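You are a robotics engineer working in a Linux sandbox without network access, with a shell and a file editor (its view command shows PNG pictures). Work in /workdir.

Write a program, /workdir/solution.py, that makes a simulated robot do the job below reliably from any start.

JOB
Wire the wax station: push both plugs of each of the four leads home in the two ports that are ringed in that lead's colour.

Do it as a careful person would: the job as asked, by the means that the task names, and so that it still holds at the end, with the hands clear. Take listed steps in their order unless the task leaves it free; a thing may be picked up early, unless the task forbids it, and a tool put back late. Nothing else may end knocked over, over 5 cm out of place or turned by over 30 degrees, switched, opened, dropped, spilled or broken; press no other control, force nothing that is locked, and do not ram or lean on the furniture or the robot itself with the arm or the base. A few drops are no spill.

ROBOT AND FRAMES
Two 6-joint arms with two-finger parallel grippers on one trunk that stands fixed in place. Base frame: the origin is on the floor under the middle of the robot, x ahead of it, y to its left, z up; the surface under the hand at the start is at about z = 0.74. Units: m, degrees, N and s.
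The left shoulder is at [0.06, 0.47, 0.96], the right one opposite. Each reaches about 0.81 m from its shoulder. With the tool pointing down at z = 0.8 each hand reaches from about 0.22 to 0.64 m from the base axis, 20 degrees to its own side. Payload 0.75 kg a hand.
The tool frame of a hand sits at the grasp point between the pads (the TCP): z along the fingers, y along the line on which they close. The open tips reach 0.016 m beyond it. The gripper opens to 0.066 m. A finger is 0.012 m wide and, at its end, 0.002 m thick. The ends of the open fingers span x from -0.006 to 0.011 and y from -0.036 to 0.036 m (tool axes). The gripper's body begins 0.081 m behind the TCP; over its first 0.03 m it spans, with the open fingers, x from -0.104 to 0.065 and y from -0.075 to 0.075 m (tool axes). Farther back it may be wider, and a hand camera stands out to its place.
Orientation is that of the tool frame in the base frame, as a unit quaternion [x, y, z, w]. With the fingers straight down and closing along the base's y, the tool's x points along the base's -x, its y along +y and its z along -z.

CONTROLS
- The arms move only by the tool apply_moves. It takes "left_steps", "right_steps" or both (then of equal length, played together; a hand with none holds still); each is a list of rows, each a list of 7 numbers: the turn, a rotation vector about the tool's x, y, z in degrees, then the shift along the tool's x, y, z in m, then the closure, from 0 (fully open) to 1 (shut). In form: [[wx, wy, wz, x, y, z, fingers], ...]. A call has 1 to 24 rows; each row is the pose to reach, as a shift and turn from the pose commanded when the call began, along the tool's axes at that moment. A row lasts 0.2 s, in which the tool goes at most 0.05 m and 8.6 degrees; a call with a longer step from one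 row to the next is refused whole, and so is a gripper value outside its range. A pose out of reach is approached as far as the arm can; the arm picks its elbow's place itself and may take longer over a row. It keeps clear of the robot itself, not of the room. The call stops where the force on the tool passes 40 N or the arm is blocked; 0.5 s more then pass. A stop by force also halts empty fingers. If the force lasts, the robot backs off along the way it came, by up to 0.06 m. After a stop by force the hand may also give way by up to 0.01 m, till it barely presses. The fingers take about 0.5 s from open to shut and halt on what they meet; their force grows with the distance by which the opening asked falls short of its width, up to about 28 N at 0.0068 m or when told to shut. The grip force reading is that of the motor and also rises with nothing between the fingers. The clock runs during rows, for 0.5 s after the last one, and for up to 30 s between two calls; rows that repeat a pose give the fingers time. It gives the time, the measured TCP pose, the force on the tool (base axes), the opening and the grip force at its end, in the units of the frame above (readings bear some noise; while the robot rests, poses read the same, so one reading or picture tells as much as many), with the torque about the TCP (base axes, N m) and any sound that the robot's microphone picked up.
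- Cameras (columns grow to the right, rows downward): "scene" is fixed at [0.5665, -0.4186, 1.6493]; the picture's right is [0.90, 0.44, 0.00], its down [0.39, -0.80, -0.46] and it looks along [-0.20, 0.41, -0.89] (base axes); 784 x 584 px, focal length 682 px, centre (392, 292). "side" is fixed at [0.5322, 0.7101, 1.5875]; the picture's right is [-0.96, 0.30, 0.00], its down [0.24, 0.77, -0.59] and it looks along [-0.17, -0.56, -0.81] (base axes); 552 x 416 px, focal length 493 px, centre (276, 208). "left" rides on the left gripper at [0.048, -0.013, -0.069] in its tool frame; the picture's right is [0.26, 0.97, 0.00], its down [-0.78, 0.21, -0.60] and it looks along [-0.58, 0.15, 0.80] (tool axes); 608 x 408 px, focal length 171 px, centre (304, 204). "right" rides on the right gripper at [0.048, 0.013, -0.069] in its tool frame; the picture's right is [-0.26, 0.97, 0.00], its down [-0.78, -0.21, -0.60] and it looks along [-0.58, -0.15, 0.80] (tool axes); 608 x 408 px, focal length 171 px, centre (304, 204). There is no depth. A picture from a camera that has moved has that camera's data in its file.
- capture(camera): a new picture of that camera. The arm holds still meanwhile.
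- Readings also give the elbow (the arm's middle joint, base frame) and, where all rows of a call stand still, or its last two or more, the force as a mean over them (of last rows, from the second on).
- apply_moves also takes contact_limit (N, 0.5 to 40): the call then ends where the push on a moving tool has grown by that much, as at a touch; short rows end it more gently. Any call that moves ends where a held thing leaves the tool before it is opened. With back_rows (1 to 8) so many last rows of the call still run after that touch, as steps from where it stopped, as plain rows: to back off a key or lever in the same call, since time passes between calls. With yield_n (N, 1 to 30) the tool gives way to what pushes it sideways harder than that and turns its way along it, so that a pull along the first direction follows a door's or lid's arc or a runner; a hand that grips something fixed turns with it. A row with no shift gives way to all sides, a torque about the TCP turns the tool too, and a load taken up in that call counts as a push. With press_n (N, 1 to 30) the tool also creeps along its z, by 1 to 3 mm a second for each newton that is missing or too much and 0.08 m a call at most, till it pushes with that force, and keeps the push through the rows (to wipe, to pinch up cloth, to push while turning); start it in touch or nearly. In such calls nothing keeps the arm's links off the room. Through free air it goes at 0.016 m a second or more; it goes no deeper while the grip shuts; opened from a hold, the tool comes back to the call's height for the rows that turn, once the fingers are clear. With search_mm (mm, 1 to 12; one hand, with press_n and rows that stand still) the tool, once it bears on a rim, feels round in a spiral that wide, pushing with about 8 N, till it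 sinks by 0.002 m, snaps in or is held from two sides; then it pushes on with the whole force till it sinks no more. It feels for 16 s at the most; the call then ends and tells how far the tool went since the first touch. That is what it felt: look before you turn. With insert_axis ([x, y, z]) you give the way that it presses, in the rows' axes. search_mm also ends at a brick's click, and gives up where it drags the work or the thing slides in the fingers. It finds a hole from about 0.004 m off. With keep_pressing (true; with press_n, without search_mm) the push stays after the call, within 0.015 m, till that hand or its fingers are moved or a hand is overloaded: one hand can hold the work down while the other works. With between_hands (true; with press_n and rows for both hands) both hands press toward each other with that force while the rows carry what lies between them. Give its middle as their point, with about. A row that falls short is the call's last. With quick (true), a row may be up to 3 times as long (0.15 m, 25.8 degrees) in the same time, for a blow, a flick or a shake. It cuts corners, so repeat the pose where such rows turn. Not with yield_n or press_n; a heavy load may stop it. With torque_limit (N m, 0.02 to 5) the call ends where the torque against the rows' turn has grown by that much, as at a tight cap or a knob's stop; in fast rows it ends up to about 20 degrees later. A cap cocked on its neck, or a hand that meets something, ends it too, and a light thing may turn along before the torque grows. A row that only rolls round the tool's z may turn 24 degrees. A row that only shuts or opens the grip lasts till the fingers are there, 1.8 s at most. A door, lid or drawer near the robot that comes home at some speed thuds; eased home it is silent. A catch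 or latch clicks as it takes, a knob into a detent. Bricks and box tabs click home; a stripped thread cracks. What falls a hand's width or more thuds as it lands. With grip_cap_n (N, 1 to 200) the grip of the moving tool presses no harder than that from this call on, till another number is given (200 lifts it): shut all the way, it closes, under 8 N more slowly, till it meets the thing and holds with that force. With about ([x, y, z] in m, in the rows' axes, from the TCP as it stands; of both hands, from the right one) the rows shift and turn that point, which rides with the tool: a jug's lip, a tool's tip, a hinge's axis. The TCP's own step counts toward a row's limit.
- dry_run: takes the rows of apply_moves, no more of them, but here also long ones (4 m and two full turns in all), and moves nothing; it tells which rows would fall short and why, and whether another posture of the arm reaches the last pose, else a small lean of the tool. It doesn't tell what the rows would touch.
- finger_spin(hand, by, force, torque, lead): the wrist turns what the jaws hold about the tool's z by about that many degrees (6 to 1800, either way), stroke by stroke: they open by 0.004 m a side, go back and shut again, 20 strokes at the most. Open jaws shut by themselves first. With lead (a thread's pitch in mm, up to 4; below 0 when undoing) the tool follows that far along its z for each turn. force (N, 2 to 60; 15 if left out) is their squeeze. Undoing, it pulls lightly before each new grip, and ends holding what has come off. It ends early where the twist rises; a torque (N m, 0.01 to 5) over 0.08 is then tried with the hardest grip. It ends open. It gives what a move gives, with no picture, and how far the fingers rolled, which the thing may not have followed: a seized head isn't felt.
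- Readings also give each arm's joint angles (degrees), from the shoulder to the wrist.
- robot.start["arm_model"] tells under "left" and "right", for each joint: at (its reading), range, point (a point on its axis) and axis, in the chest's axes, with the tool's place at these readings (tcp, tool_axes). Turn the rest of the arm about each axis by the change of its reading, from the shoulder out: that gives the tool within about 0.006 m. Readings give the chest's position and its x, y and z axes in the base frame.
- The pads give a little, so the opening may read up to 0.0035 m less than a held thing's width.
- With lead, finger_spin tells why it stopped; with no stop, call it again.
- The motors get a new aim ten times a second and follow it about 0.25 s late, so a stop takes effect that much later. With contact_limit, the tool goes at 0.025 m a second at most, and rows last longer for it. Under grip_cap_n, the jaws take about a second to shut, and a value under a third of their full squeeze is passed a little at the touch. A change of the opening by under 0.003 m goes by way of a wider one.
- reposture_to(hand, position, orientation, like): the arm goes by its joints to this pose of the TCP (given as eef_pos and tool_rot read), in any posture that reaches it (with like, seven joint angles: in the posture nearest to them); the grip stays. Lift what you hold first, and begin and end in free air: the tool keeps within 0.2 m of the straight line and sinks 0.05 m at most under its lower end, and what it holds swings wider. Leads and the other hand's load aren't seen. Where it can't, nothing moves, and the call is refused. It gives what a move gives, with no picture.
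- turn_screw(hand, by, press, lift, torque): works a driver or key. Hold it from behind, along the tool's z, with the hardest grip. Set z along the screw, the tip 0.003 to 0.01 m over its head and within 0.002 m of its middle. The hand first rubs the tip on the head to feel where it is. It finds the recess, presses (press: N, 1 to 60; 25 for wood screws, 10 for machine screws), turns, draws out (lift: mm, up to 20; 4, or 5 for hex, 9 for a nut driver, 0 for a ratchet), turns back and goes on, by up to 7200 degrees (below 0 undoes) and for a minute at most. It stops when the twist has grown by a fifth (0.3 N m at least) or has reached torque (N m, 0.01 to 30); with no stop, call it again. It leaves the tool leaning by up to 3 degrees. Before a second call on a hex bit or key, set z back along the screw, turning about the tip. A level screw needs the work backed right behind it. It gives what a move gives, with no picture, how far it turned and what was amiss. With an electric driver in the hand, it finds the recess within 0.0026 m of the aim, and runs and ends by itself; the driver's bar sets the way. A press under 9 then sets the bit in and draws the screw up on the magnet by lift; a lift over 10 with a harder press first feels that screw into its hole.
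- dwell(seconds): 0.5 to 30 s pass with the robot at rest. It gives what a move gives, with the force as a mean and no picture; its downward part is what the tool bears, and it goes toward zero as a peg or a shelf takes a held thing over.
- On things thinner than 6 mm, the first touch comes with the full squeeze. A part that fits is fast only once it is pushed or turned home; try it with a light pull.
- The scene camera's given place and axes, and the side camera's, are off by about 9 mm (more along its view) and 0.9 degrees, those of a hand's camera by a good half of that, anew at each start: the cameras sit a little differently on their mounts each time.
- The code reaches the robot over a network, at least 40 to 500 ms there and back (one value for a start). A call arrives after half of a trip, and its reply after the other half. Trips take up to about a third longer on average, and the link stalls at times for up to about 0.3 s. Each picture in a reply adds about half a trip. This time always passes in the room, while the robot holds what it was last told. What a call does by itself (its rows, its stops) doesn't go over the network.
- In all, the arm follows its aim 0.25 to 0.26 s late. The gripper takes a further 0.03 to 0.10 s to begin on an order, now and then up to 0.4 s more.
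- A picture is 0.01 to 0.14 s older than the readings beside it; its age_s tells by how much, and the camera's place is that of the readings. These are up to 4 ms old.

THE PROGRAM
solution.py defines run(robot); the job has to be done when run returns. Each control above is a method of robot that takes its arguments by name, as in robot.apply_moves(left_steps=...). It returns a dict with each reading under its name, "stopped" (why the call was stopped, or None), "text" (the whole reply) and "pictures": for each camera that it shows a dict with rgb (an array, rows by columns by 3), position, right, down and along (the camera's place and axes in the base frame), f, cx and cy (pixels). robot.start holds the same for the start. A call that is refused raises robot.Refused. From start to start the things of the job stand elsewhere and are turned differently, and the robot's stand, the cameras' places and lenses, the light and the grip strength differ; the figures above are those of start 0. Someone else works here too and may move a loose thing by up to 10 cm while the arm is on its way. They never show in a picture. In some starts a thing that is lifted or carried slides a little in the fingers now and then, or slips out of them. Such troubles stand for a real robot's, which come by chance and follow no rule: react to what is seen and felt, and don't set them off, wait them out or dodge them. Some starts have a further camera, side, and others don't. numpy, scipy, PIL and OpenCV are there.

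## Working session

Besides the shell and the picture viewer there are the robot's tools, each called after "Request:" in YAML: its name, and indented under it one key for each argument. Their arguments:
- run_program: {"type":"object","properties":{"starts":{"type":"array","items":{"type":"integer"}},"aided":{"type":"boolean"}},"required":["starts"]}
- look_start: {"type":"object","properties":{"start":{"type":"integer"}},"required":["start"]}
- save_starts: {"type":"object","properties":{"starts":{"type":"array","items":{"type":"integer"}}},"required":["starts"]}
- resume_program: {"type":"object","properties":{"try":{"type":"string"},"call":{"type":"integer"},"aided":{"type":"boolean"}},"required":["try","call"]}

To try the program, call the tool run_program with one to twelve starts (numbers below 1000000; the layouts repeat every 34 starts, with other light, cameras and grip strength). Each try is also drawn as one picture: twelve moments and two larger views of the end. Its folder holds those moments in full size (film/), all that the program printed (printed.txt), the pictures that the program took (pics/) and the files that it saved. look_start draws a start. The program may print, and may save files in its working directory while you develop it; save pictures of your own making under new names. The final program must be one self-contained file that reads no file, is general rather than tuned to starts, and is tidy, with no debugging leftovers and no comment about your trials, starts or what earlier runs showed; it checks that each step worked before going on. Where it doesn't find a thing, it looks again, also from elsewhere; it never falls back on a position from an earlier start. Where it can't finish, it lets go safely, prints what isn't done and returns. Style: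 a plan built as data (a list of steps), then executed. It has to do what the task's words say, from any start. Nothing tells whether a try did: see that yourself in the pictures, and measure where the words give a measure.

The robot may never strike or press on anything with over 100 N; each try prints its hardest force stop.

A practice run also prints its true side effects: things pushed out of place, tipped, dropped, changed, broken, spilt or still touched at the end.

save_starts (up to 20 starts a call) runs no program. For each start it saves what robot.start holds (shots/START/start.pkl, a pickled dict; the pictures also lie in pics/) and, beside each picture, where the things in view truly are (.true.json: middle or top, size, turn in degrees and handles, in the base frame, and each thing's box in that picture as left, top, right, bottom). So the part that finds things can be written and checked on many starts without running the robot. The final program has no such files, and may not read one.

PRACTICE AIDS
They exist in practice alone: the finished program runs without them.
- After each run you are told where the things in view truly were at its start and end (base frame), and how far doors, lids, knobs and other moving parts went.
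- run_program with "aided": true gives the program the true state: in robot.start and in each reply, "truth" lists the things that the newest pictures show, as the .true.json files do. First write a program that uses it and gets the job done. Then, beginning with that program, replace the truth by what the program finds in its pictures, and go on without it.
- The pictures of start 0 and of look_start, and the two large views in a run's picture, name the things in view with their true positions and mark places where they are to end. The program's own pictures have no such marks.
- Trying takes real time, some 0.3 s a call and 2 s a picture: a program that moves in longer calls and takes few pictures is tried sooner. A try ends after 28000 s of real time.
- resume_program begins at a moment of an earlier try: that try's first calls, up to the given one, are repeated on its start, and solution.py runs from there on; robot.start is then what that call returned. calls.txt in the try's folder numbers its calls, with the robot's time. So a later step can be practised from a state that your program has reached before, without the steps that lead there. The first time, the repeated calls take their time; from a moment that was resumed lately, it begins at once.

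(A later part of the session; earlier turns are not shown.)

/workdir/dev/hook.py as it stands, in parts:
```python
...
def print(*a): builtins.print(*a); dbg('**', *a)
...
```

View /workdir/runs/025_start310/film.png

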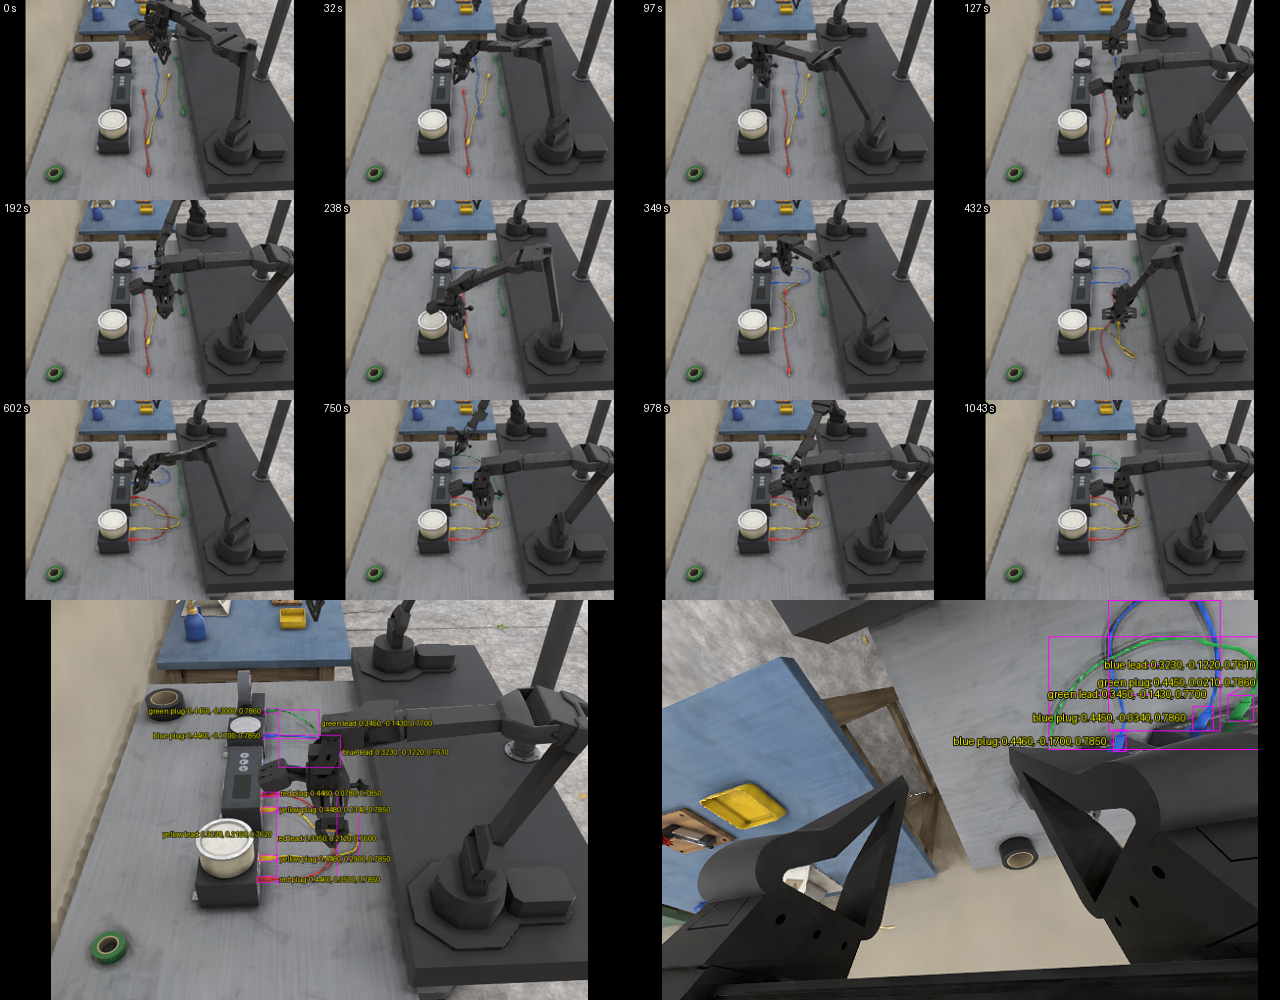

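Request:
run_program:
  starts: [318,319,320,321,322,323,324,325,326,327,328,329]

```text
start 318: the program ran to its end; ended at 781 s after 382 calls; force stops 0; side effects: none; picture: runs/026_start318/film.png
truly, at the start (base frame, m): green lead middle [0.238, -0.062, 0.743]; green plug middle [0.238, 0.184, 0.746], turned 180.0 degrees; green plug middle [0.239, -0.308, 0.746], turned 1.0 degrees; red lead middle [0.3, 0.162, 0.743]; red plug middle [0.294, 0.408, 0.746], turned -179.0 degrees; red plug middle [0.307, -0.084, 0.746], turned 2.0 degrees; blue lead middle [0.408, -0.085, 0.743]; blue plug middle [0.424, 0.161, 0.747], turned -13.0 degrees; blue plug middle [0.39, -0.33, 0.746], turned 175.0 degrees; yellow lead middle [0.447, 0.197, 0.743]; yellow plug middle [0.496, 0.439, 0.746], turned -11.0 degrees; yellow plug middle [0.395, -0.046, 0.746], turned 168.0 degrees
truly, at the end (base frame, m): green lead middle [0.397, -0.142, 0.762]; green plug middle [0.495, 0.022, 0.786], turned -109.0 degrees; green plug middle [0.495, -0.3, 0.786], turned -84.0 degrees; red lead middle [0.385, 0.21, 0.761]; red plug middle [0.496, 0.35, 0.786], turned 99.0 degrees; red plug middle [0.496, 0.078, 0.785], turned 42.0 degrees; blue lead middle [0.42, -0.034, 0.767]; blue plug middle [0.496, -0.034, 0.785], turned 90.0 degrees; blue plug middle [0.495, -0.169, 0.785], turned 88.0 degrees; yellow lead middle [0.394, 0.166, 0.759]; yellow plug middle [0.498, 0.29, 0.785], turned 89.0 degrees; yellow plug middle [0.498, 0.134, 0.785], turned -90.0 degrees
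Yellow plug, right hand: lay it.
Yellow plug, left hand: seat it.
Step 'hover' failed: the plug is not where it was.
Yellow plug, left hand: seat it.
Yellow plug, left hand: seat it.
Blue plug, right hand: seat it.
Blue plug, left hand: lay it.
Blue plug, left hand: seat it.
Red plug, left hand: seat it.
Red plug, left hand: seat it.
Green plug, right hand: seat it.
Green plug, right hand: seat it.
Done: all eight plugs are home.

start 319: the program ran to its end; ended at 734 s after 331 calls; force stops 0; side effects: none; picture: runs/026_start319/film.png
truly, at the start (base frame, m): green lead middle [0.419, -0.033, 0.746]; green plug middle [0.373, 0.2, 0.746], turned -4.0 degrees; green plug middle [0.501, -0.259, 0.746], turned -170.0 degrees; red lead middle [0.295, 0.071, 0.743]; red plug middle [0.291, 0.317, 0.746], turned -180.0 degrees; red plug middle [0.3, -0.174, 0.746], turned 2.0 degrees; blue lead middle [0.39, -0.181, 0.743]; blue plug middle [0.397, 0.064, 0.746], turned 177.0 degrees; blue plug middle [0.398, -0.425, 0.746], turned 5.0 degrees; yellow lead middle [0.466, 0.143, 0.743]; yellow plug middle [0.448, 0.39, 0.746], turned 5.0 degrees; yellow plug middle [0.482, -0.105, 0.746], turned -177.0 degrees
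truly, at the end (base frame, m): green lead middle [0.395, -0.234, 0.771]; green plug middle [0.495, -0.078, 0.786], turned 79.0 degrees; green plug middle [0.496, -0.399, 0.786], turned -95.0 degrees; red lead middle [0.386, 0.112, 0.76]; red plug middle [0.495, 0.25, 0.785], turned 96.0 degrees; red plug middle [0.496, -0.022, 0.785], turned -89.0 degrees; blue lead middle [0.373, -0.202, 0.759]; blue plug middle [0.495, -0.133, 0.785], turned -91.0 degrees; blue plug middle [0.495, -0.27, 0.786], turned 79.0 degrees; yellow lead middle [0.371, 0.125, 0.765]; yellow plug middle [0.498, 0.19, 0.785], turned -89.0 degrees; yellow plug middle [0.498, 0.034, 0.785], turned -90.0 degrees
Green plug, left hand: lay it.
Yellow plug, left hand: seat it.
Yellow plug, left hand: seat it.
Red plug, left hand: seat it.
Red plug, right hand: seat it.
Blue plug, right hand: seat it.
Blue plug, right hand: seat it.
Green plug, left hand: lay it.
Green plug, right hand: seat it.
Green plug, right hand: seat it.
Done: all eight plugs are home.

start 320: the program ran to its end; ended at 752 s after 328 calls; force stops 0; side effects: none; picture: runs/026_start320/film.png
truly, at the start (base frame, m): green lead middle [0.299, 0.064, 0.743]; green plug middle [0.274, 0.309, 0.746], turned -174.0 degrees; green plug middle [0.327, -0.179, 0.746], turned 7.0 degrees; red lead middle [0.321, 0.217, 0.743]; red plug middle [0.335, 0.462, 0.746], turned 176.0 degrees; red plug middle [0.319, -0.028, 0.746], turned 4.0 degrees; blue lead middle [0.376, 0.016, 0.742]; blue plug middle [0.379, 0.256, 0.746], turned 5.0 degrees; blue plug middle [0.372, -0.224, 0.746], turned -171.0 degrees; yellow lead middle [0.359, 0.104, 0.744]; yellow plug middle [0.347, 0.352, 0.746],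 turned 175.0 degrees; yellow plug middle [0.395, -0.142, 0.746], turned 6.0 degrees
truly, at the end (base frame, m): green lead middle [0.396, -0.093, 0.767]; green plug middle [0.495, 0.072, 0.786], turned -105.0 degrees; green plug middle [0.496, -0.25, 0.785], turned 88.0 degrees; red lead middle [0.392, 0.264, 0.76]; red plug middle [0.495, 0.4, 0.786], turned 116.0 degrees; red plug middle [0.496, 0.128, 0.785], turned -91.0 degrees; blue lead middle [0.378, -0.026, 0.759]; blue plug middle [0.495, 0.017, 0.785], turned -95.0 degrees; blue plug middle [0.496, -0.12, 0.785], turned 99.0 degrees; yellow lead middle [0.417, 0.268, 0.774]; yellow plug middle [0.498, 0.34, 0.785], turned -91.0 degrees; yellow plug middle [0.498, 0.184, 0.785], turned 95.0 degrees
Blue plug, right hand: seat it.
Blue plug, left hand: lay it.
Blue plug, left hand: seat it.
Yellow plug, left hand: lay it.
Yellow plug, left hand: seat it.
Yellow plug, left hand: seat it.
Red plug, left hand: seat it.
Red plug, left hand: seat it.
Green plug, right hand: seat it.
Green plug, left hand: seat it.
Done: all eight plugs are home.

start 321: the program ran to its end; ended at 810 s after 396 calls; force stops 0; side effects: none; picture: runs/026_start321/film.png
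truly, at the start (base frame, m): green lead middle [0.385, -0.173, 0.743]; green plug middle [0.431, 0.069, 0.746], turned 169.0 degrees; green plug middle [0.34, -0.414, 0.746], turned -10.0 degrees; red lead middle [0.328, 0.047, 0.743]; red plug middle [0.366, 0.29, 0.746], turned 171.0 degrees; red plug middle [0.292, -0.196, 0.746], turned -8.0 degrees; blue lead middle [0.469, 0.06, 0.743]; blue plug middle [0.478, 0.3, 0.746], turned -176.0 degrees; blue plug middle [0.453, -0.181, 0.746], turned 3.0 degrees; yellow lead middle [0.458, 0.195, 0.743]; yellow plug middle [0.448, 0.443, 0.746], turned 1.0 degrees; yellow plug middle [0.493, -0.049, 0.747], turned -172.0 degrees
truly, at the end (base frame, m): green lead middle [0.4, -0.146, 0.757]; green plug middle [0.496, 0.021, 0.785], turned 97.0 degrees; green plug middle [0.496, -0.3, 0.785], turned -72.0 degrees; red lead middle [0.387, 0.206, 0.758]; red plug middle [0.496, 0.35, 0.785], turned 89.0 degrees; red plug middle [0.496, 0.078, 0.785], turned 95.0 degrees; blue lead middle [0.423, -0.028, 0.775]; blue plug middle [0.496, -0.034, 0.785], turned 89.0 degrees; blue plug middle [0.496, -0.17, 0.785], turned 85.0 degrees; yellow lead middle [0.372, 0.208, 0.761]; yellow plug middle [0.498, 0.29, 0.785], turned 89.0 degrees; yellow plug middle [0.498, 0.134, 0.785], turned 111.0 degrees
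Yellow plug, left hand: seat it.
Blue plug, right hand: seat it.
Yellow plug, left hand: seat it.
Blue plug, right hand: seat it.
Green plug, right hand: seat it.
Green plug, right hand: seat it.
Red plug, left hand: lay it.
Red plug, left hand: seat it.
Step 'seat' failed: the plug cannot be seated as it lies in the fingers.
Red plug, left hand: seat it.
Red plug, right hand: lay it.
Step 'grasp' failed: the fingers did not close on the plug alone.
Red plug, left hand: seat it.
Step 'inspect' failed: a red plug is loose.
Red plug, left hand: seat it.
Done: all eight plugs are home.

start 322: the program ran to its end; ended at 743 s after 347 calls; force stops 0; side effects: none; picture: runs/026_start322/film.png
truly, at the start (base frame, m): green lead middle [0.378, 0.066, 0.743]; green plug middle [0.441, 0.304, 0.746], turned 165.0 degrees; green plug middle [0.317, -0.172, 0.746], turned -14.0 degrees; red lead middle [0.287, 0.15, 0.743]; red plug middle [0.263, 0.395, 0.746], turned -175.0 degrees; red plug middle [0.313, -0.094, 0.746], turned 6.0 degrees; blue lead middle [0.402, -0.011, 0.743]; blue plug middle [0.452, 0.227, 0.747], turned 175.0 degrees; blue plug middle [0.347, -0.249, 0.746], turned -13.0 degrees; yellow lead middle [0.465, 0.196, 0.743]; yellow plug middle [0.504, 0.44, 0.746], turned -11.0 degrees; yellow plug middle [0.421, -0.047, 0.746], turned 169.0 degrees
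truly, at the end (base frame, m): green lead middle [0.397, -0.144, 0.762]; green plug middle [0.496, 0.022, 0.786], turned -102.0 degrees; green plug middle [0.495, -0.3, 0.786], turned -47.0 degrees; red lead middle [0.395, 0.192, 0.759]; red plug middle [0.496, 0.349, 0.785], turned 90.0 degrees; red plug middle [0.496, 0.077, 0.785], turned 101.0 degrees; blue lead middle [0.413, -0.121, 0.764]; blue plug middle [0.496, -0.034, 0.785], turned -90.0 degrees; blue plug middle [0.496, -0.17, 0.785], turned 92.0 degrees; yellow lead middle [0.373, 0.202, 0.761]; yellow plug middle [0.498, 0.29, 0.785], turned -89.0 degrees; yellow plug middle [0.498, 0.134, 0.785], turned -88.0 degrees
Yellow plug, left hand: lay it.
Yellow plug, left hand: lay it.
Yellow plug, left hand: seat it.
Red plug, left hand: seat it.
Red plug, left hand: seat it.
Yellow plug, left hand: seat it.
Blue plug, right hand: seat it.
Blue plug, right hand: seat it.
Green plug, right hand: seat it.
Green plug, right hand: seat it.
Done: all eight plugs are home.

start 323: the program ran to its end; ended at 1344 s after 553 calls; force stops 0; side effects: none; picture: runs/026_start323/film.png
truly, at the start (base frame, m): green lead middle [0.302, 0.043, 0.743]; green plug middle [0.356, 0.282, 0.746], turned 167.0 degrees; green plug middle [0.249, -0.197, 0.746], turned -12.0 degrees; red lead middle [0.375, 0.023, 0.743]; red plug middle [0.432, 0.262, 0.746], turned 166.0 degrees; red plug middle [0.32, -0.216, 0.746], turned -13.0 degrees; blue lead middle [0.431, -0.04, 0.742]; blue plug middle [0.485, 0.2, 0.746], turned 165.0 degrees; blue plug middle [0.377, -0.28, 0.746], turned -11.0 degrees; yellow lead middle [0.438, 0.195, 0.743]; yellow plug middle [0.492, 0.437, 0.746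], turned -12.0 degrees; yellow plug middle [0.383, -0.046, 0.746], turned 167.0 degrees
truly, at the end (base frame, m): green lead middle [0.402, -0.142, 0.766]; green plug middle [0.496, 0.022, 0.785], turned -93.0 degrees; green plug middle [0.495, -0.3, 0.785], turned -106.0 degrees; red lead middle [0.385, 0.204, 0.762]; red plug middle [0.496, 0.35, 0.785], turned -93.0 degrees; red plug middle [0.496, 0.078, 0.785], turned -83.0 degrees; blue lead middle [0.406, -0.053, 0.771]; blue plug middle [0.496, -0.034, 0.785], turned -91.0 degrees; blue plug middle [0.496, -0.17, 0.785], turned 93.0 degrees; yellow lead middle [0.381, 0.229, 0.758]; yellow plug middle [0.498, 0.29, 0.785], turned 89.0 degrees; yellow plug middle [0.498, 0.134, 0.785], turned 90.0 degrees
Blue plug, right hand: seat it.
Yellow plug, left hand: lay it.
Blue plug, right hand: seat it.
Green plug, right hand: seat it.
Green plug, right hand: seat it.
Yellow plug, left hand: lay it.
Step 'inspect' failed: a blue port is empty.
Yellow plug, left hand: lay it.
Yellow plug, left hand: lay it.
Yellow plug, left hand: lay it.
Blue plug, left hand: lay it.
Blue plug, right hand: seat it.
Yellow plug, left hand: seat it.
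Step 'grasp' failed: the fingers did not close on the plug alone.
Yellow plug, left hand: seat it.
Step 'hover' failed: the plug is not where it was.
Red plug, left hand: lay it.
Step 'hover' failed: the plug is not where it was.
Yellow plug, left hand: seat it.
Step 'seat' failed: the lead holds the plug back.
Yellow plug, left hand: seat it.
Step 'seat' failed: the lead holds the plug back.
Yellow plug, left hand: lay it.
Yellow plug, left hand: seat it.
Yellow plug, left hand: seat it.
Red plug, left hand: seat it.
Red plug, left hand: seat it.
Done: all eight plugs are home.

start 324: the program ran to its end; ended at 685 s after 308 calls; force stops 0; side effects: none; picture: runs/026_start324/film.png
truly, at the start (base frame, m): green lead middle [0.289, -0.084, 0.743]; green plug middle [0.284, 0.161, 0.746], turned 2.0 degrees; green plug middle [0.288, -0.33, 0.746], turned 180.0 degrees; red lead middle [0.269, 0.11, 0.743]; red plug middle [0.246, 0.354, 0.746], turned -175.0 degrees; red plug middle [0.318, -0.129, 0.747], turned 9.0 degrees; blue lead middle [0.364, -0.026, 0.744]; blue plug middle [0.231, 0.148, 0.747], turned 44.0 degrees; blue plug middle [0.4, -0.263, 0.746], turned -177.0 degrees; yellow lead middle [0.371, 0.16, 0.743]; yellow plug middle [0.351, 0.407, 0.746], turned 6.0 degrees; yellow plug middle [0.392, -0.087, 0.747], turned -161.0 degrees
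truly, at the end (base frame, m): green lead middle [0.396, -0.14, 0.771]; green plug middle [0.495, 0.021, 0.786], turned 90.0 degrees; green plug middle [0.495, -0.3, 0.786], turned 90.0 degrees; red lead middle [0.458, 0.252, 0.773]; red plug middle [0.495, 0.35, 0.786], turned -85.0 degrees; red plug middle [0.496, 0.078, 0.785], turned -89.0 degrees; blue lead middle [0.373, -0.106, 0.759]; blue plug middle [0.496, -0.034, 0.785], turned -145.0 degrees; blue plug middle [0.496, -0.17, 0.785], turned -88.0 degrees; yellow lead middle [0.372, 0.209, 0.761]; yellow plug middle [0.498, 0.29, 0.785], turned 8.0 degrees; yellow plug middle [0.498, 0.134, 0.785], turned 86.0 degrees
Blue plug, right hand: seat it.
Blue plug, right hand: seat it.
Green plug, right hand: seat it.
Green plug, right hand: seat it.
Yellow plug, left hand: seat it.
Yellow plug, left hand: seat it.
Red plug, left hand: seat it.
Red plug, left hand: seat it.
Done: all eight plugs are home.

start 325: the program ran to its end; ended at 815 s after 401 calls; force stops 0; side effects: none; picture: runs/026_start325/film.png
truly, at the start (base frame, m): green lead middle [0.329, -0.187, 0.744]; green plug middle [0.198, 0.004, 0.746], turned 57.0 degrees; green plug middle [0.393, -0.421, 0.746], turned -169.0 degrees; red lead middle [0.335, 0.229, 0.743]; red plug middle [0.275, 0.468, 0.746], turned -167.0 degrees; red plug middle [0.397, -0.008, 0.747], turned 1.0 degrees; blue lead middle [0.288, 0.018, 0.742]; blue plug middle [0.309, 0.263, 0.746], turned 167.0 degrees; blue plug middle [0.267, -0.227, 0.746], turned 1.0 degrees; yellow lead middle [0.376, 0.086, 0.743]; yellow plug middle [0.356, 0.333, 0.746], turned 5.0 degrees; yellow plug middle [0.392, -0.162, 0.746], turned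 -178.0 degrees
truly, at the end (base frame, m): green lead middle [0.347, -0.14, 0.761]; green plug middle [0.445, 0.022, 0.786], turned -109.0 degrees; green plug middle [0.445, -0.3, 0.786], turned -82.0 degrees; red lead middle [0.339, 0.223, 0.764]; red plug middle [0.446, 0.35, 0.785], turned 89.0 degrees; red plug middle [0.446, 0.078, 0.785], turned 90.0 degrees; blue lead middle [0.321, -0.111, 0.76]; blue plug middle [0.446, -0.034, 0.785], turned -89.0 degrees; blue plug middle [0.446, -0.17, 0.785], turned -87.0 degrees; yellow lead middle [0.324, 0.222, 0.768]; yellow plug middle [0.448, 0.29, 0.785], turned 99.0 degrees; yellow plug middle [0.448, 0.134, 0.785], turned 89.0 degrees
Yellow plug, left hand: seat it.
Yellow plug, left hand: seat it.
Step 'seat' failed: the plug does not lie well in the fingers.
Red plug, left hand: seat it.
Red plug, left hand: seat it.
Yellow plug, left hand: seat it.
Blue plug, right hand: seat it.
Blue plug, right hand: seat it.
Green plug, right hand: seat it.
Green plug, right hand: seat it.
Green plug, right hand: lay it.
Green plug, right hand: seat it.
Step 'inspect' failed: a blue plug is loose.
Blue plug, right hand: seat it.
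Done: all eight plugs are home.

start 326: the program ran to its end; ended at 868 s after 376 calls; force stops 0; side effects: none; picture: runs/026_start326/film.png
truly, at the start (base frame, m): green lead middle [0.322, 0.061, 0.743]; green plug middle [0.349, 0.305, 0.746], turned 173.0 degrees; green plug middle [0.296, -0.184, 0.746], turned -6.0 degrees; red lead middle [0.383, 0.142, 0.743]; red plug middle [0.447, 0.379, 0.746], turned 171.0 degrees; red plug middle [0.318, -0.095, 0.746], turned -15.0 degrees; blue lead middle [0.464, 0.031, 0.743]; blue plug middle [0.456, 0.276, 0.746], turned -179.0 degrees; blue plug middle [0.473, -0.215, 0.746], turned 2.0 degrees; yellow lead middle [0.404, 0.167, 0.743]; yellow plug middle [0.35, 0.409, 0.746], turned 13.0 degrees; yellow plug middle [0.449, -0.077, 0.746], turned -171.0 degrees
truly, at the end (base frame, m): green lead middle [0.396, -0.142, 0.767]; green plug middle [0.496, 0.022, 0.785], turned 90.0 degrees; green plug middle [0.496, -0.3, 0.785], turned 105.0 degrees; red lead middle [0.39, 0.197, 0.759]; red plug middle [0.495, 0.35, 0.785], turned 90.0 degrees; red plug middle [0.496, 0.078, 0.785], turned 91.0 degrees; blue lead middle [0.374, -0.121, 0.759]; blue plug middle [0.496, -0.034, 0.785], turned 90.0 degrees; blue plug middle [0.496, -0.17, 0.785], turned 93.0 degrees; yellow lead middle [0.372, 0.207, 0.76]; yellow plug middle [0.498, 0.29, 0.785], turned 83.0 degrees; yellow plug middle [0.498, 0.134, 0.785], turned -90.0 degrees
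Blue plug, left hand: lay it.
Yellow plug, left hand: seat it.
Yellow plug, left hand: lay it.
Yellow plug, left hand: seat it.
Red plug, left hand: seat it.
Red plug, left hand: seat it.
Blue plug, left hand: lay it.
Blue plug, left hand: lay it.
Blue plug, right hand: seat it.
Blue plug, right hand: seat it.
Step 'inspect' failed: a blue plug is loose.
Blue plug, right hand: seat it.
Green plug, right hand: seat it.
Green plug, right hand: seat it.
Done: all eight plugs are home.

start 327: the program ran to its end; ended at 714 s after 365 calls; force stops 1, the hardest at 40 N; side effects: none; picture: runs/026_start327/film.png
truly, at the start (base frame, m): green lead middle [0.352, 0.04, 0.743]; green plug middle [0.289, 0.275, 0.746], turned -161.0 degrees; green plug middle [0.415, -0.197, 0.746], turned 15.0 degrees; red lead middle [0.338, 0.275, 0.743]; red plug middle [0.328, 0.521, 0.746], turned 1.0 degrees; red plug middle [0.338, 0.03, 0.747], turned 176.0 degrees; blue lead middle [0.429, -0.036, 0.743]; blue plug middle [0.449, 0.207, 0.747], turned 164.0 degrees; blue plug middle [0.429, -0.282, 0.746], turned -1.0 degrees; yellow lead middle [0.439, 0.186, 0.743]; yellow plug middle [0.379, 0.427, 0.746], turned 14.0 degrees; yellow plug middle [0.494, -0.056, 0.746], turned -172.0 degrees
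truly, at the end (base frame, m): green lead middle [0.397, -0.143, 0.761]; green plug middle [0.496, 0.022, 0.786], turned 126.0 degrees; green plug middle [0.496, -0.3, 0.785], turned -90.0 degrees; red lead middle [0.407, 0.189, 0.763]; red plug middle [0.496, 0.349, 0.785], turned -88.0 degrees; red plug middle [0.496, 0.078, 0.785], turned -90.0 degrees; blue lead middle [0.372, -0.09, 0.765]; blue plug middle [0.496, -0.034, 0.785], turned 91.0 degrees; blue plug middle [0.496, -0.17, 0.785], turned -94.0 degrees; yellow lead middle [0.381, 0.189, 0.757]; yellow plug middle [0.498, 0.29, 0.785], turned -6.0 degrees; yellow plug middle [0.498, 0.134, 0.785], turned -90.0 degrees
Yellow plug, left hand: seat it.
Yellow plug, left hand: lay it.
Yellow plug, left hand: seat it.
Red plug, left hand: seat it.
Step 'grasp' failed: the left arm stopped in row 1 (left hand): the force on the tool passed its limit at 40 N (the readings are from after the stop); the commanded pose is now the measured one.
Red plug, left hand: seat it.
Red plug, left hand: seat it.
Blue plug, right hand: seat it.
Blue plug, right hand: seat it.
Green plug, right hand: seat it.
Step 'hover' failed: the plug is not where it was.
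Green plug, right hand: seat it.
Step 'inspect' failed: a green plug is loose.
Green plug, right hand: seat it.
Green plug, right hand: seat it.
Step 'inspect' failed: a blue plug is loose.
Blue plug, right hand: seat it.
Done: all eight plugs are home.

start 328: the program ran to its end; ended at 899 s after 411 calls; force stops 0; side effects: none; picture: runs/026_start328/film.png
truly, at the start (base frame, m): green lead middle [0.454, -0.051, 0.744]; green plug middle [0.355, 0.163, 0.746], turned 39.0 degrees; green plug middle [0.51, -0.286, 0.746], turned -163.0 degrees; red lead middle [0.449, 0.305, 0.743]; red plug middle [0.405, 0.547, 0.746], turned -170.0 degrees; red plug middle [0.494, 0.063, 0.746], turned 11.0 degrees; blue lead middle [0.427, 0.113, 0.743]; blue plug middle [0.421, 0.358, 0.746], turned -179.0 degrees; blue plug middle [0.429, -0.133, 0.746], turned -1.0 degrees; yellow lead middle [0.407, 0.234, 0.744]; yellow plug middle [0.392, 0.481, 0.746], turned 0.0 degrees; yellow plug middle [0.365, -0.006, 0.746], turned 154.0 degrees
truly, at the end (base frame, m): green lead middle [0.449, -0.038, 0.759]; green plug middle [0.545, 0.122, 0.786], turned -93.0 degrees; green plug middle [0.546, -0.2, 0.785], turned 78.0 degrees; red lead middle [0.44, 0.33, 0.763]; red plug middle [0.545, 0.451, 0.786], turned -98.0 degrees; red plug middle [0.546, 0.178, 0.786], turned -92.0 degrees; blue lead middle [0.421, -0.015, 0.762]; blue plug middle [0.546, 0.066, 0.786], turned -93.0 degrees; blue plug middle [0.546, -0.07, 0.785], turned -88.0 degrees; yellow lead middle [0.43, 0.328, 0.765]; yellow plug middle [0.548, 0.39, 0.785], turned 90.0 degrees; yellow plug middle [0.548, 0.234, 0.785], turned 89.0 degrees
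Green plug, right hand: seat it.
Green plug, left hand: seat it.
Yellow plug, left hand: lay it.
Yellow plug, left hand: seat it.
Step 'inspect' failed: a yellow plug is loose.
Yellow plug, left hand: seat it.
Yellow plug, left hand: lay it.
Yellow plug, left hand: seat it.
Red plug, left hand: seat it.
Red plug, left hand: seat it.
Blue plug, right hand: lay it.
Blue plug, right hand: seat it.
Blue plug, left hand: seat it.
Step 'inspect' failed: a green plug is loose.
Green plug, right hand: seat it.
Done: all eight plugs are home.

start 329: the program ran to its end; ended at 625 s after 320 calls; force stops 0; side effects: none; picture: runs/026_start329/film.png
truly, at the start (base frame, m): green lead middle [0.314, 0.138, 0.743]; green plug middle [0.336, 0.383, 0.746], turned 175.0 degrees; green plug middle [0.294, -0.107, 0.746], turned -4.0 degrees; red lead middle [0.449, 0.26, 0.742]; red plug middle [0.385, 0.497, 0.746], turned -168.0 degrees; red plug middle [0.514, 0.023, 0.746], turned 18.0 degrees; blue lead middle [0.407, 0.039, 0.742]; blue plug middle [0.438, 0.282, 0.746], turned 169.0 degrees; blue plug middle [0.376, -0.205, 0.746], turned -6.0 degrees; yellow lead middle [0.483, 0.351, 0.743]; yellow plug middle [0.491, 0.599, 0.746], turned -1.0 degrees; yellow plug middle [0.446, 0.107, 0.747], turned 172.0 degrees
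truly, at the end (base frame, m): green lead middle [0.446, -0.044, 0.768]; green plug middle [0.546, 0.122, 0.786], turned -94.0 degrees; green plug middle [0.546, -0.2, 0.785], turned 76.0 degrees; red lead middle [0.434, 0.319, 0.762]; red plug middle [0.546, 0.45, 0.785], turned -90.0 degrees; red plug middle [0.546, 0.178, 0.785], turned -91.0 degrees; blue lead middle [0.422, -0.019, 0.76]; blue plug middle [0.546, 0.066, 0.785], turned -89.0 degrees; blue plug middle [0.546, -0.07, 0.785], turned -88.0 degrees; yellow lead middle [0.426, 0.313, 0.76]; yellow plug middle [0.548, 0.39, 0.785], turned 90.0 degrees; yellow plug middle [0.548, 0.234, 0.785], turned 89.0 degrees
Red plug, left hand: seat it.
Red plug, left hand: seat it.
Yellow plug, left hand: seat it.
Yellow plug, left hand: seat it.
Blue plug, right hand: seat it.
Blue plug, left hand: seat it.
Green plug, right hand: seat it.
Green plug, left hand: seat it.
Step 'inspect' failed: a red plug is loose.
Red plug, left hand: seat it.
Done: all eight plugs are home.
```

```bash
cd /workdir && grep -n -i "stop\|40 N" runs/026_start327/calls.txt | head; head -5 runs/026_start327/calls.txt; ls runs/026_start327/pics | grep png | tr '\n' ' '
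```

```text
1 3.1 s apply_moves
2 5.6 s apply_moves
3 5.7 s capture
4 8.4 s apply_moves
5 8.6 s capture
000_left.png 000_right.png 000_scene.png 000_side.png 004_left.png 006_left.png 009_left.png 011_left.png 014_left.png 016_left.png 019_left.png 021_left.png 024_right.png 026_right.png 029_right.png 031_right.png 034_right.png 036_right.png 039_right.png 041_right.png 044_left.png 054_left.png 074_left.png 077_left.png 079_left.png 093_left.png 095_left.png 104_left.png 120_left.png 123_left.png 125_left.png 137_left.png 139_left.png 147_left.png 166_left.png 168_left.png 170_left.png 179_left.png 197_left.png 200_right.png 203_left.png 207_right.png 216_right.png 227_right.png 243_right.png 245_right.png 248_right.png 255_right.png 272_right.png 274_right.png 277_left.png 281_right.png 283_right.png 285_right.png 287_right.png 297_right.png 313_right.png 315_right.png 332_right.png 334_right.png 336_right.png 344_right.png 360_right.png 363_right.png 366_right.png 368_right.png 385_right.png 389_right.png 391_right.png 393_right.png 396_left.png 398_left.png 400_left.png 402_left.png 404_left.png 
```

```bash
cd /workdir && sed -n 122,150p runs/026_start327/calls.txt; python3 - <<'EOF'
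import cv2,numpy as np
ims=[]
for n in ['123_left','125_left','137_left','139_left']:
    im=cv2.imread(f'/workdir/runs/026_start327/pics/{n}.png')[::-1,::-1].copy(); im=cv2.resize(im,None,fx=1.35,fy=1.35,interpolation=cv2.INTER_CUBIC); cv2.putText(im,n,(5,20),0,0.7,(0,255,255),2); ims.append(im)
cv2.imwrite('/workdir/dev/a.png',np.vstack([np.hstack(ims[:2]),np.hstack(ims[2:])]))
EOF
```

```text
122 271.0 s capture
123 273.8 s apply_moves
124 276.0 s apply_moves
125 277.3 s apply_moves
126 278.5 s apply_moves
127 279.8 s apply_moves
128 281.0 s apply_moves
129 282.2 s apply_moves
130 283.5 s apply_moves
131 284.7 s apply_moves
132 285.9 s apply_moves
133 287.2 s apply_moves
134 288.4 s apply_moves
135 289.7 s apply_moves
136 290.7 s apply_moves
137 292.1 s apply_moves
138 294.0 s apply_moves
139 294.1 s capture
140 298.4 s apply_moves
141 298.5 s capture
142 305.4 s apply_moves
143 305.5 s capture
144 308.2 s apply_moves
145 310.4 s apply_moves
146 312.7 s apply_moves
147 314.1 s apply_moves
148 315.5 s apply_moves
149 317.4 s apply_moves
150 321.6 s apply_moves
```

View /workdir/dev/a.png

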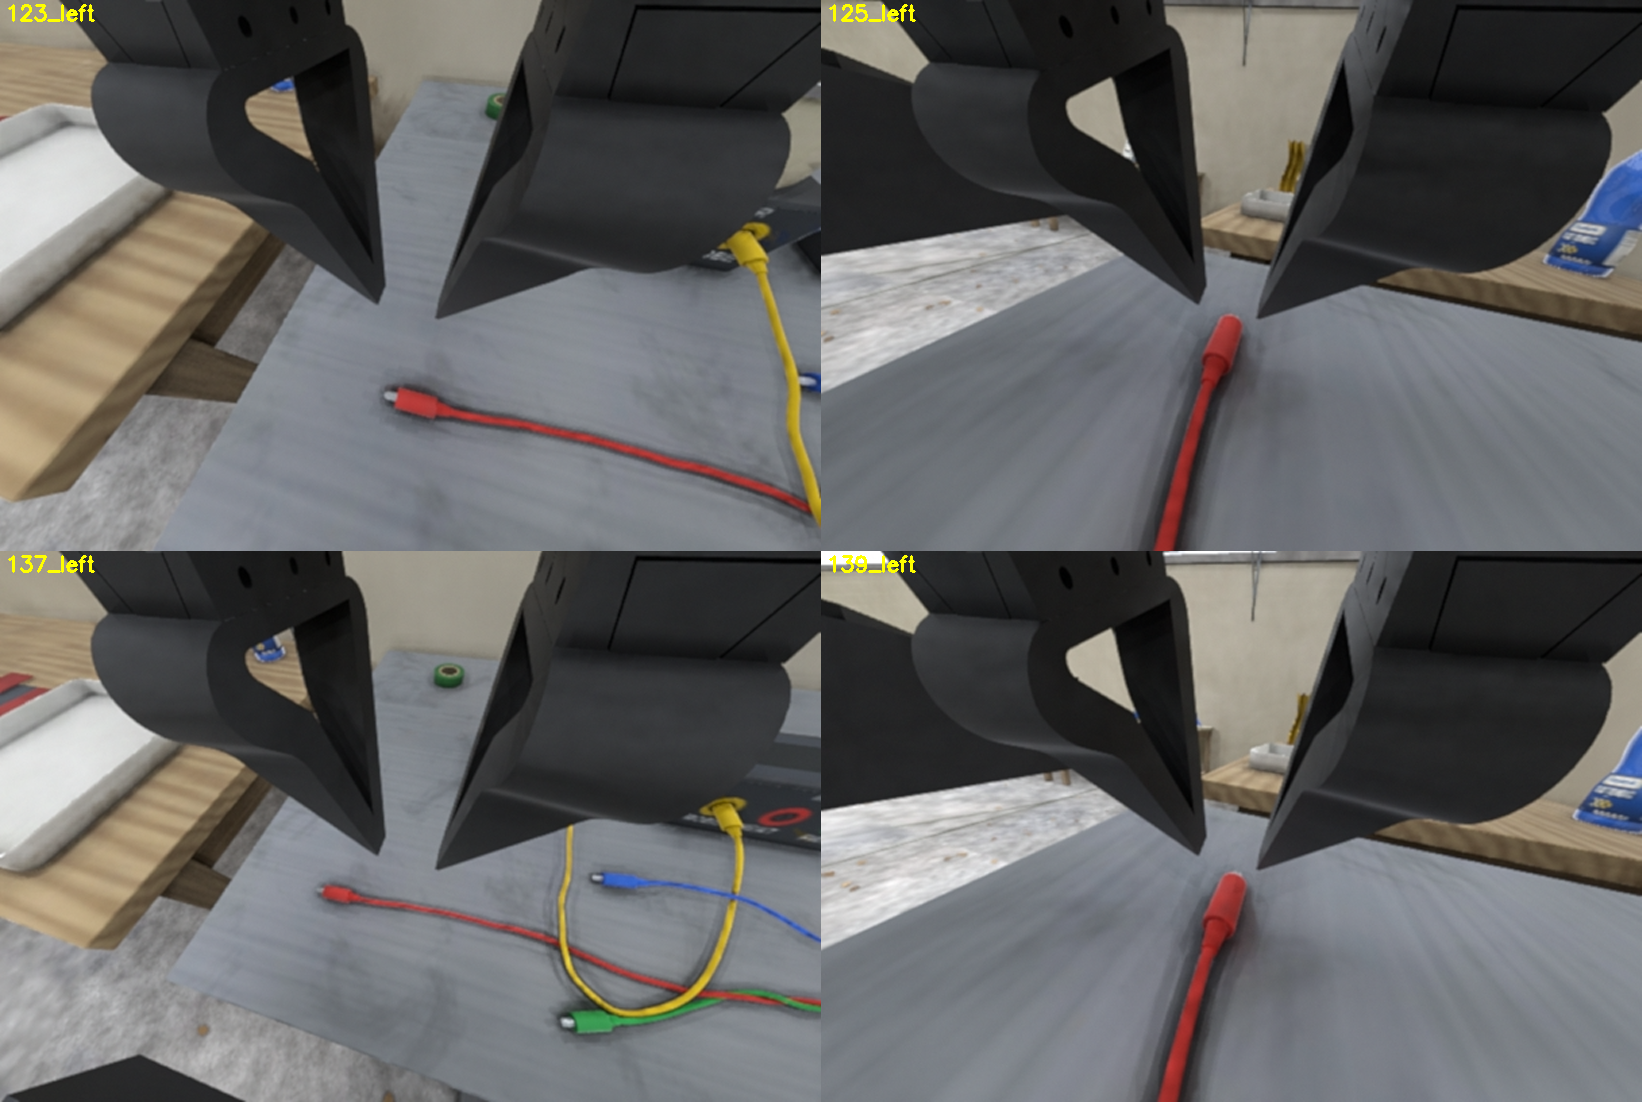

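```bash
cd /workdir && sed -n 141,158p runs/026_start327/calls.txt; cp solution.py dev/final_v25.py && cat > solution.py <<'EOF'
def run(robot):
    s = robot.start
    print({k: v for k, v in s.items() if k.startswith("left") or k in ("stopped", "t")})
EOF
```

```text
141 298.5 s capture
142 305.4 s apply_moves
143 305.5 s capture
144 308.2 s apply_moves
145 310.4 s apply_moves
146 312.7 s apply_moves
147 314.1 s apply_moves
148 315.5 s apply_moves
149 317.4 s apply_moves
150 321.6 s apply_moves
151 321.7 s capture
152 324.6 s apply_moves
153 325.9 s apply_moves
154 327.1 s apply_moves
155 328.3 s apply_moves
156 329.6 s apply_moves
157 330.8 s apply_moves
158 332.1 s apply_moves
```

Request:
resume_program:
  try: "026_start327"
  call: 147

```text
start 327: the program ran to its end; ended at 313 s after 0 calls; force stops 0; side effects: none; picture: runs/027_start327/film.png
truly, at the start (base frame, m): green lead middle [0.352, 0.04, 0.743]; green plug middle [0.289, 0.275, 0.746], turned -161.0 degrees; green plug middle [0.415, -0.197, 0.746], turned 15.0 degrees; red lead middle [0.338, 0.275, 0.743]; red plug middle [0.328, 0.521, 0.746], turned 1.0 degrees; red plug middle [0.338, 0.03, 0.747], turned 176.0 degrees; blue lead middle [0.429, -0.036, 0.743]; blue plug middle [0.449, 0.207, 0.747], turned 164.0 degrees; blue plug middle [0.429, -0.282, 0.746], turned -1.0 degrees; yellow lead middle [0.439, 0.186, 0.743]; yellow plug middle [0.379, 0.427, 0.746], turned 14.0 degrees; yellow plug middle [0.494, -0.056, 0.746], turned -172.0 degrees
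truly, at the end (base frame, m): green lead middle [0.349, 0.039, 0.743]; green plug middle [0.28, 0.273, 0.747], turned -163.0 degrees; green plug middle [0.415, -0.197, 0.747], turned 15.0 degrees; red lead middle [0.384, 0.255, 0.744]; red plug middle [0.506, 0.441, 0.747], turned -71.0 degrees; red plug middle [0.337, 0.029, 0.747], turned 176.0 degrees; blue lead middle [0.395, -0.017, 0.746]; blue plug middle [0.377, 0.223, 0.747], turned 87.0 degrees; blue plug middle [0.449, -0.256, 0.747], turned 7.0 degrees; yellow lead middle [0.371, 0.226, 0.763]; yellow plug middle [0.498, 0.29, 0.785], turned 101.0 degrees; yellow plug middle [0.498, 0.134, 0.785], turned -91.0 degrees
{'stopped': None, 't': 313.3, 'left_eef_pos': [0.3362, 0.0359, 0.7549], 'left_tool_rot': [0.723, 0.643, -0.176, 0.18], 'left_force': [-5.2, 8.8, 9.8], 'left_torque': [0.13, 0.14, -0.02], 'left_finger_gap': 0.0239, 'left_gripper_force': 0.8, 'left_joint angles': [50.2, 39.8, 0.0, 98.2, 46.0, 27.3, -85.4], 'left_elbow': [0.2113, 0.2848, 1.1503], "left joints allow a turn about the tool's z of": [90.0, -260.0]}
```

Request:
resume_program:
  try: "026_start327"
  call: 148

```text
start 327: the program ran to its end; ended at 315 s after 0 calls; force stops 0; side effects: red lead b is still touched; green lead is still touched; picture: runs/028_start327/film.png
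truly, at the start (base frame, m): green lead middle [0.352, 0.04, 0.743]; green plug middle [0.289, 0.275, 0.746], turned -161.0 degrees; green plug middle [0.415, -0.197, 0.746], turned 15.0 degrees; red lead middle [0.338, 0.275, 0.743]; red plug middle [0.328, 0.521, 0.746], turned 1.0 degrees; red plug middle [0.338, 0.03, 0.747], turned 176.0 degrees; blue lead middle [0.429, -0.036, 0.743]; blue plug middle [0.449, 0.207, 0.747], turned 164.0 degrees; blue plug middle [0.429, -0.282, 0.746], turned -1.0 degrees; yellow lead middle [0.439, 0.186, 0.743]; yellow plug middle [0.379, 0.427, 0.746], turned 14.0 degrees; yellow plug middle [0.494, -0.056, 0.746], turned -172.0 degrees
truly, at the end (base frame, m): green lead middle [0.346, 0.038, 0.743]; green plug middle [0.281, 0.273, 0.747], turned -160.0 degrees; green plug middle [0.416, -0.196, 0.747], turned 19.0 degrees; red lead middle [0.384, 0.253, 0.744]; red plug middle [0.506, 0.441, 0.747], turned -71.0 degrees; red plug middle [0.339, 0.027, 0.747], turned 179.0 degrees; blue lead middle [0.395, -0.017, 0.746]; blue plug middle [0.377, 0.223, 0.747], turned 104.0 degrees; blue plug middle [0.449, -0.256, 0.747], turned 6.0 degrees; yellow lead middle [0.371, 0.225, 0.764]; yellow plug middle [0.498, 0.29, 0.785], turned 101.0 degrees; yellow plug middle [0.498, 0.134, 0.785], turned -91.0 degrees
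{'stopped': None, 't': 314.7, 'left_eef_pos': [0.3342, 0.0336, 0.7548], 'left_tool_rot': [0.725, 0.641, -0.179, 0.179], 'left_force': [-5.5, 7.3, 8.0], 'left_mean force': [-5.33, 7.48, 8.67], 'left_torque': [0.05, 0.03, 0.0], 'left_finger_gap': 0.0115, 'left_gripper_force': 32.7, 'left_joint angles': [50.4, 40.0, 0.0, 97.8, 46.0, 27.6, -85.4], 'left_elbow': [0.2131, 0.2881, 1.1556], "left joints allow a turn about the tool's z of": [90.0, -260.0]}
```

```bash
cd /workdir && paste <(grep capture runs/026_start327/calls.txt) <(ls runs/026_start327/pics | grep png | grep -v ^000) | sed -n 17,34p; sed -n 100,122p runs/026_start327/calls.txt
```

```text
35 94.7 s capture	044_left.png
43 120.7 s capture	054_left.png
60 143.7 s capture	074_left.png
62 147.8 s capture	077_left.png
64 154.4 s capture	079_left.png
75 176.4 s capture	093_left.png
77 184.0 s capture	095_left.png
84 197.9 s capture	104_left.png
99 217.8 s capture	120_left.png
101 222.6 s capture	123_left.png
103 230.1 s capture	125_left.png
113 248.3 s capture	137_left.png
115 256.6 s capture	139_left.png
122 271.0 s capture	147_left.png
139 294.1 s capture	166_left.png
141 298.5 s capture	168_left.png
143 305.5 s capture	170_left.png
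151 321.7 s capture	179_left.png
100 222.4 s apply_moves
101 222.6 s capture
102 230.0 s apply_moves
103 230.1 s capture
104 233.1 s apply_moves
105 235.3 s apply_moves
106 237.5 s apply_moves
107 239.0 s apply_moves
108 239.8 s apply_moves
109 240.8 s apply_moves
110 242.1 s apply_moves
111 243.9 s apply_moves
112 248.2 s apply_moves
113 248.3 s capture
114 256.5 s apply_moves
115 256.6 s capture
116 259.5 s apply_moves
117 261.8 s apply_moves
118 263.2 s apply_moves
119 264.6 s apply_moves
120 266.5 s apply_moves
121 270.8 s apply_moves
122 271.0 s capture
```

Request:
resume_program:
  try: "026_start327"
  call: 107

```text
start 327: the program ran to its end; ended at 238 s after 0 calls; force stops 0; side effects: none; picture: runs/029_start327/film.png
truly, at the start (base frame, m): green lead middle [0.352, 0.04, 0.743]; green plug middle [0.289, 0.275, 0.746], turned -161.0 degrees; green plug middle [0.415, -0.197, 0.746], turned 15.0 degrees; red lead middle [0.338, 0.275, 0.743]; red plug middle [0.328, 0.521, 0.746], turned 1.0 degrees; red plug middle [0.338, 0.03, 0.747], turned 176.0 degrees; blue lead middle [0.429, -0.036, 0.743]; blue plug middle [0.449, 0.207, 0.747], turned 164.0 degrees; blue plug middle [0.429, -0.282, 0.746], turned -1.0 degrees; yellow lead middle [0.439, 0.186, 0.743]; yellow plug middle [0.379, 0.427, 0.746], turned 14.0 degrees; yellow plug middle [0.494, -0.056, 0.746], turned -172.0 degrees
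truly, at the end (base frame, m): green lead middle [0.349, 0.039, 0.743]; green plug middle [0.28, 0.273, 0.747], turned -164.0 degrees; green plug middle [0.415, -0.197, 0.747], turned 15.0 degrees; red lead middle [0.334, 0.275, 0.744]; red plug middle [0.327, 0.52, 0.747], turned 1.0 degrees; red plug middle [0.337, 0.03, 0.747], turned 176.0 degrees; blue lead middle [0.396, -0.017, 0.748]; blue plug middle [0.377, 0.224, 0.748], turned 89.0 degrees; blue plug middle [0.449, -0.256, 0.747], turned 10.0 degrees; yellow lead middle [0.372, 0.227, 0.761]; yellow plug middle [0.498, 0.29, 0.785], turned 103.0 degrees; yellow plug middle [0.498, 0.134, 0.785], turned -92.0 degrees
{'stopped': None, 't': 237.9, 'left_eef_pos': [0.3332, 0.5161, 0.7612], 'left_tool_rot': [-0.665, 0.697, 0.191, 0.192], 'left_force': [-4.9, -1.5, 11.5], 'left_torque': [-0.15, 0.2, 0.02], 'left_finger_gap': 0.024, 'left_gripper_force': 1.3, 'left_joint angles': [12.1, 23.0, 0.0, 136.6, -53.0, 39.8, 146.5], 'left_elbow': [0.2273, 0.4318, 1.2113], "left joints allow a turn about the tool's z of": [320.0, -20.0]}
```

Request:
resume_program:
  try: "026_start327"
  call: 108

```text
start 327: the program ran to its end; ended at 239 s after 0 calls; force stops 0; side effects: red lead a is still touched; picture: runs/030_start327/film.png
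truly, at the start (base frame, m): green lead middle [0.352, 0.04, 0.743]; green plug middle [0.289, 0.275, 0.746], turned -161.0 degrees; green plug middle [0.415, -0.197, 0.746], turned 15.0 degrees; red lead middle [0.338, 0.275, 0.743]; red plug middle [0.328, 0.521, 0.746], turned 1.0 degrees; red plug middle [0.338, 0.03, 0.747], turned 176.0 degrees; blue lead middle [0.429, -0.036, 0.743]; blue plug middle [0.449, 0.207, 0.747], turned 164.0 degrees; blue plug middle [0.429, -0.282, 0.746], turned -1.0 degrees; yellow lead middle [0.439, 0.186, 0.743]; yellow plug middle [0.379, 0.427, 0.746], turned 14.0 degrees; yellow plug middle [0.494, -0.056, 0.746], turned -172.0 degrees
truly, at the end (base frame, m): green lead middle [0.349, 0.039, 0.743]; green plug middle [0.28, 0.273, 0.747], turned -164.0 degrees; green plug middle [0.415, -0.197, 0.747], turned 15.0 degrees; red lead middle [0.333, 0.275, 0.744]; red plug middle [0.325, 0.52, 0.747], turned 3.0 degrees; red plug middle [0.337, 0.03, 0.747], turned 175.0 degrees; blue lead middle [0.396, -0.017, 0.748]; blue plug middle [0.377, 0.224, 0.748], turned 91.0 degrees; blue plug middle [0.449, -0.256, 0.747], turned 10.0 degrees; yellow lead middle [0.372, 0.227, 0.761]; yellow plug middle [0.498, 0.29, 0.785], turned 103.0 degrees; yellow plug middle [0.498, 0.134, 0.785], turned -91.0 degrees
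{'stopped': None, 't': 239.3, 'left_eef_pos': [0.3311, 0.5168, 0.761], 'left_tool_rot': [-0.666, 0.695, 0.194, 0.191], 'left_force': [-8.2, -2.7, 15.6], 'left_mean force': [-7.64, -3.09, 15.59], 'left_torque': [-0.21, 0.2, -0.02], 'left_finger_gap': 0.0114, 'left_gripper_force': 32.7, 'left_joint angles': [12.1, 23.1, 0.0, 136.8, -52.8, 40.2, 146.7], 'left_elbow': [0.2301, 0.4361, 1.2176], "left joints allow a turn about the tool's z of": [320.0, -20.0]}
```

```bash
cd /workdir && cat src/*.py > solution.py && cmp solution.py dev/final_v25.py && cmp solution.py runs/026_start327/solution.py && md5sum solution.py
```

```text
5490a5a27671b2dd76bd1f856188b7a0  solution.py
```

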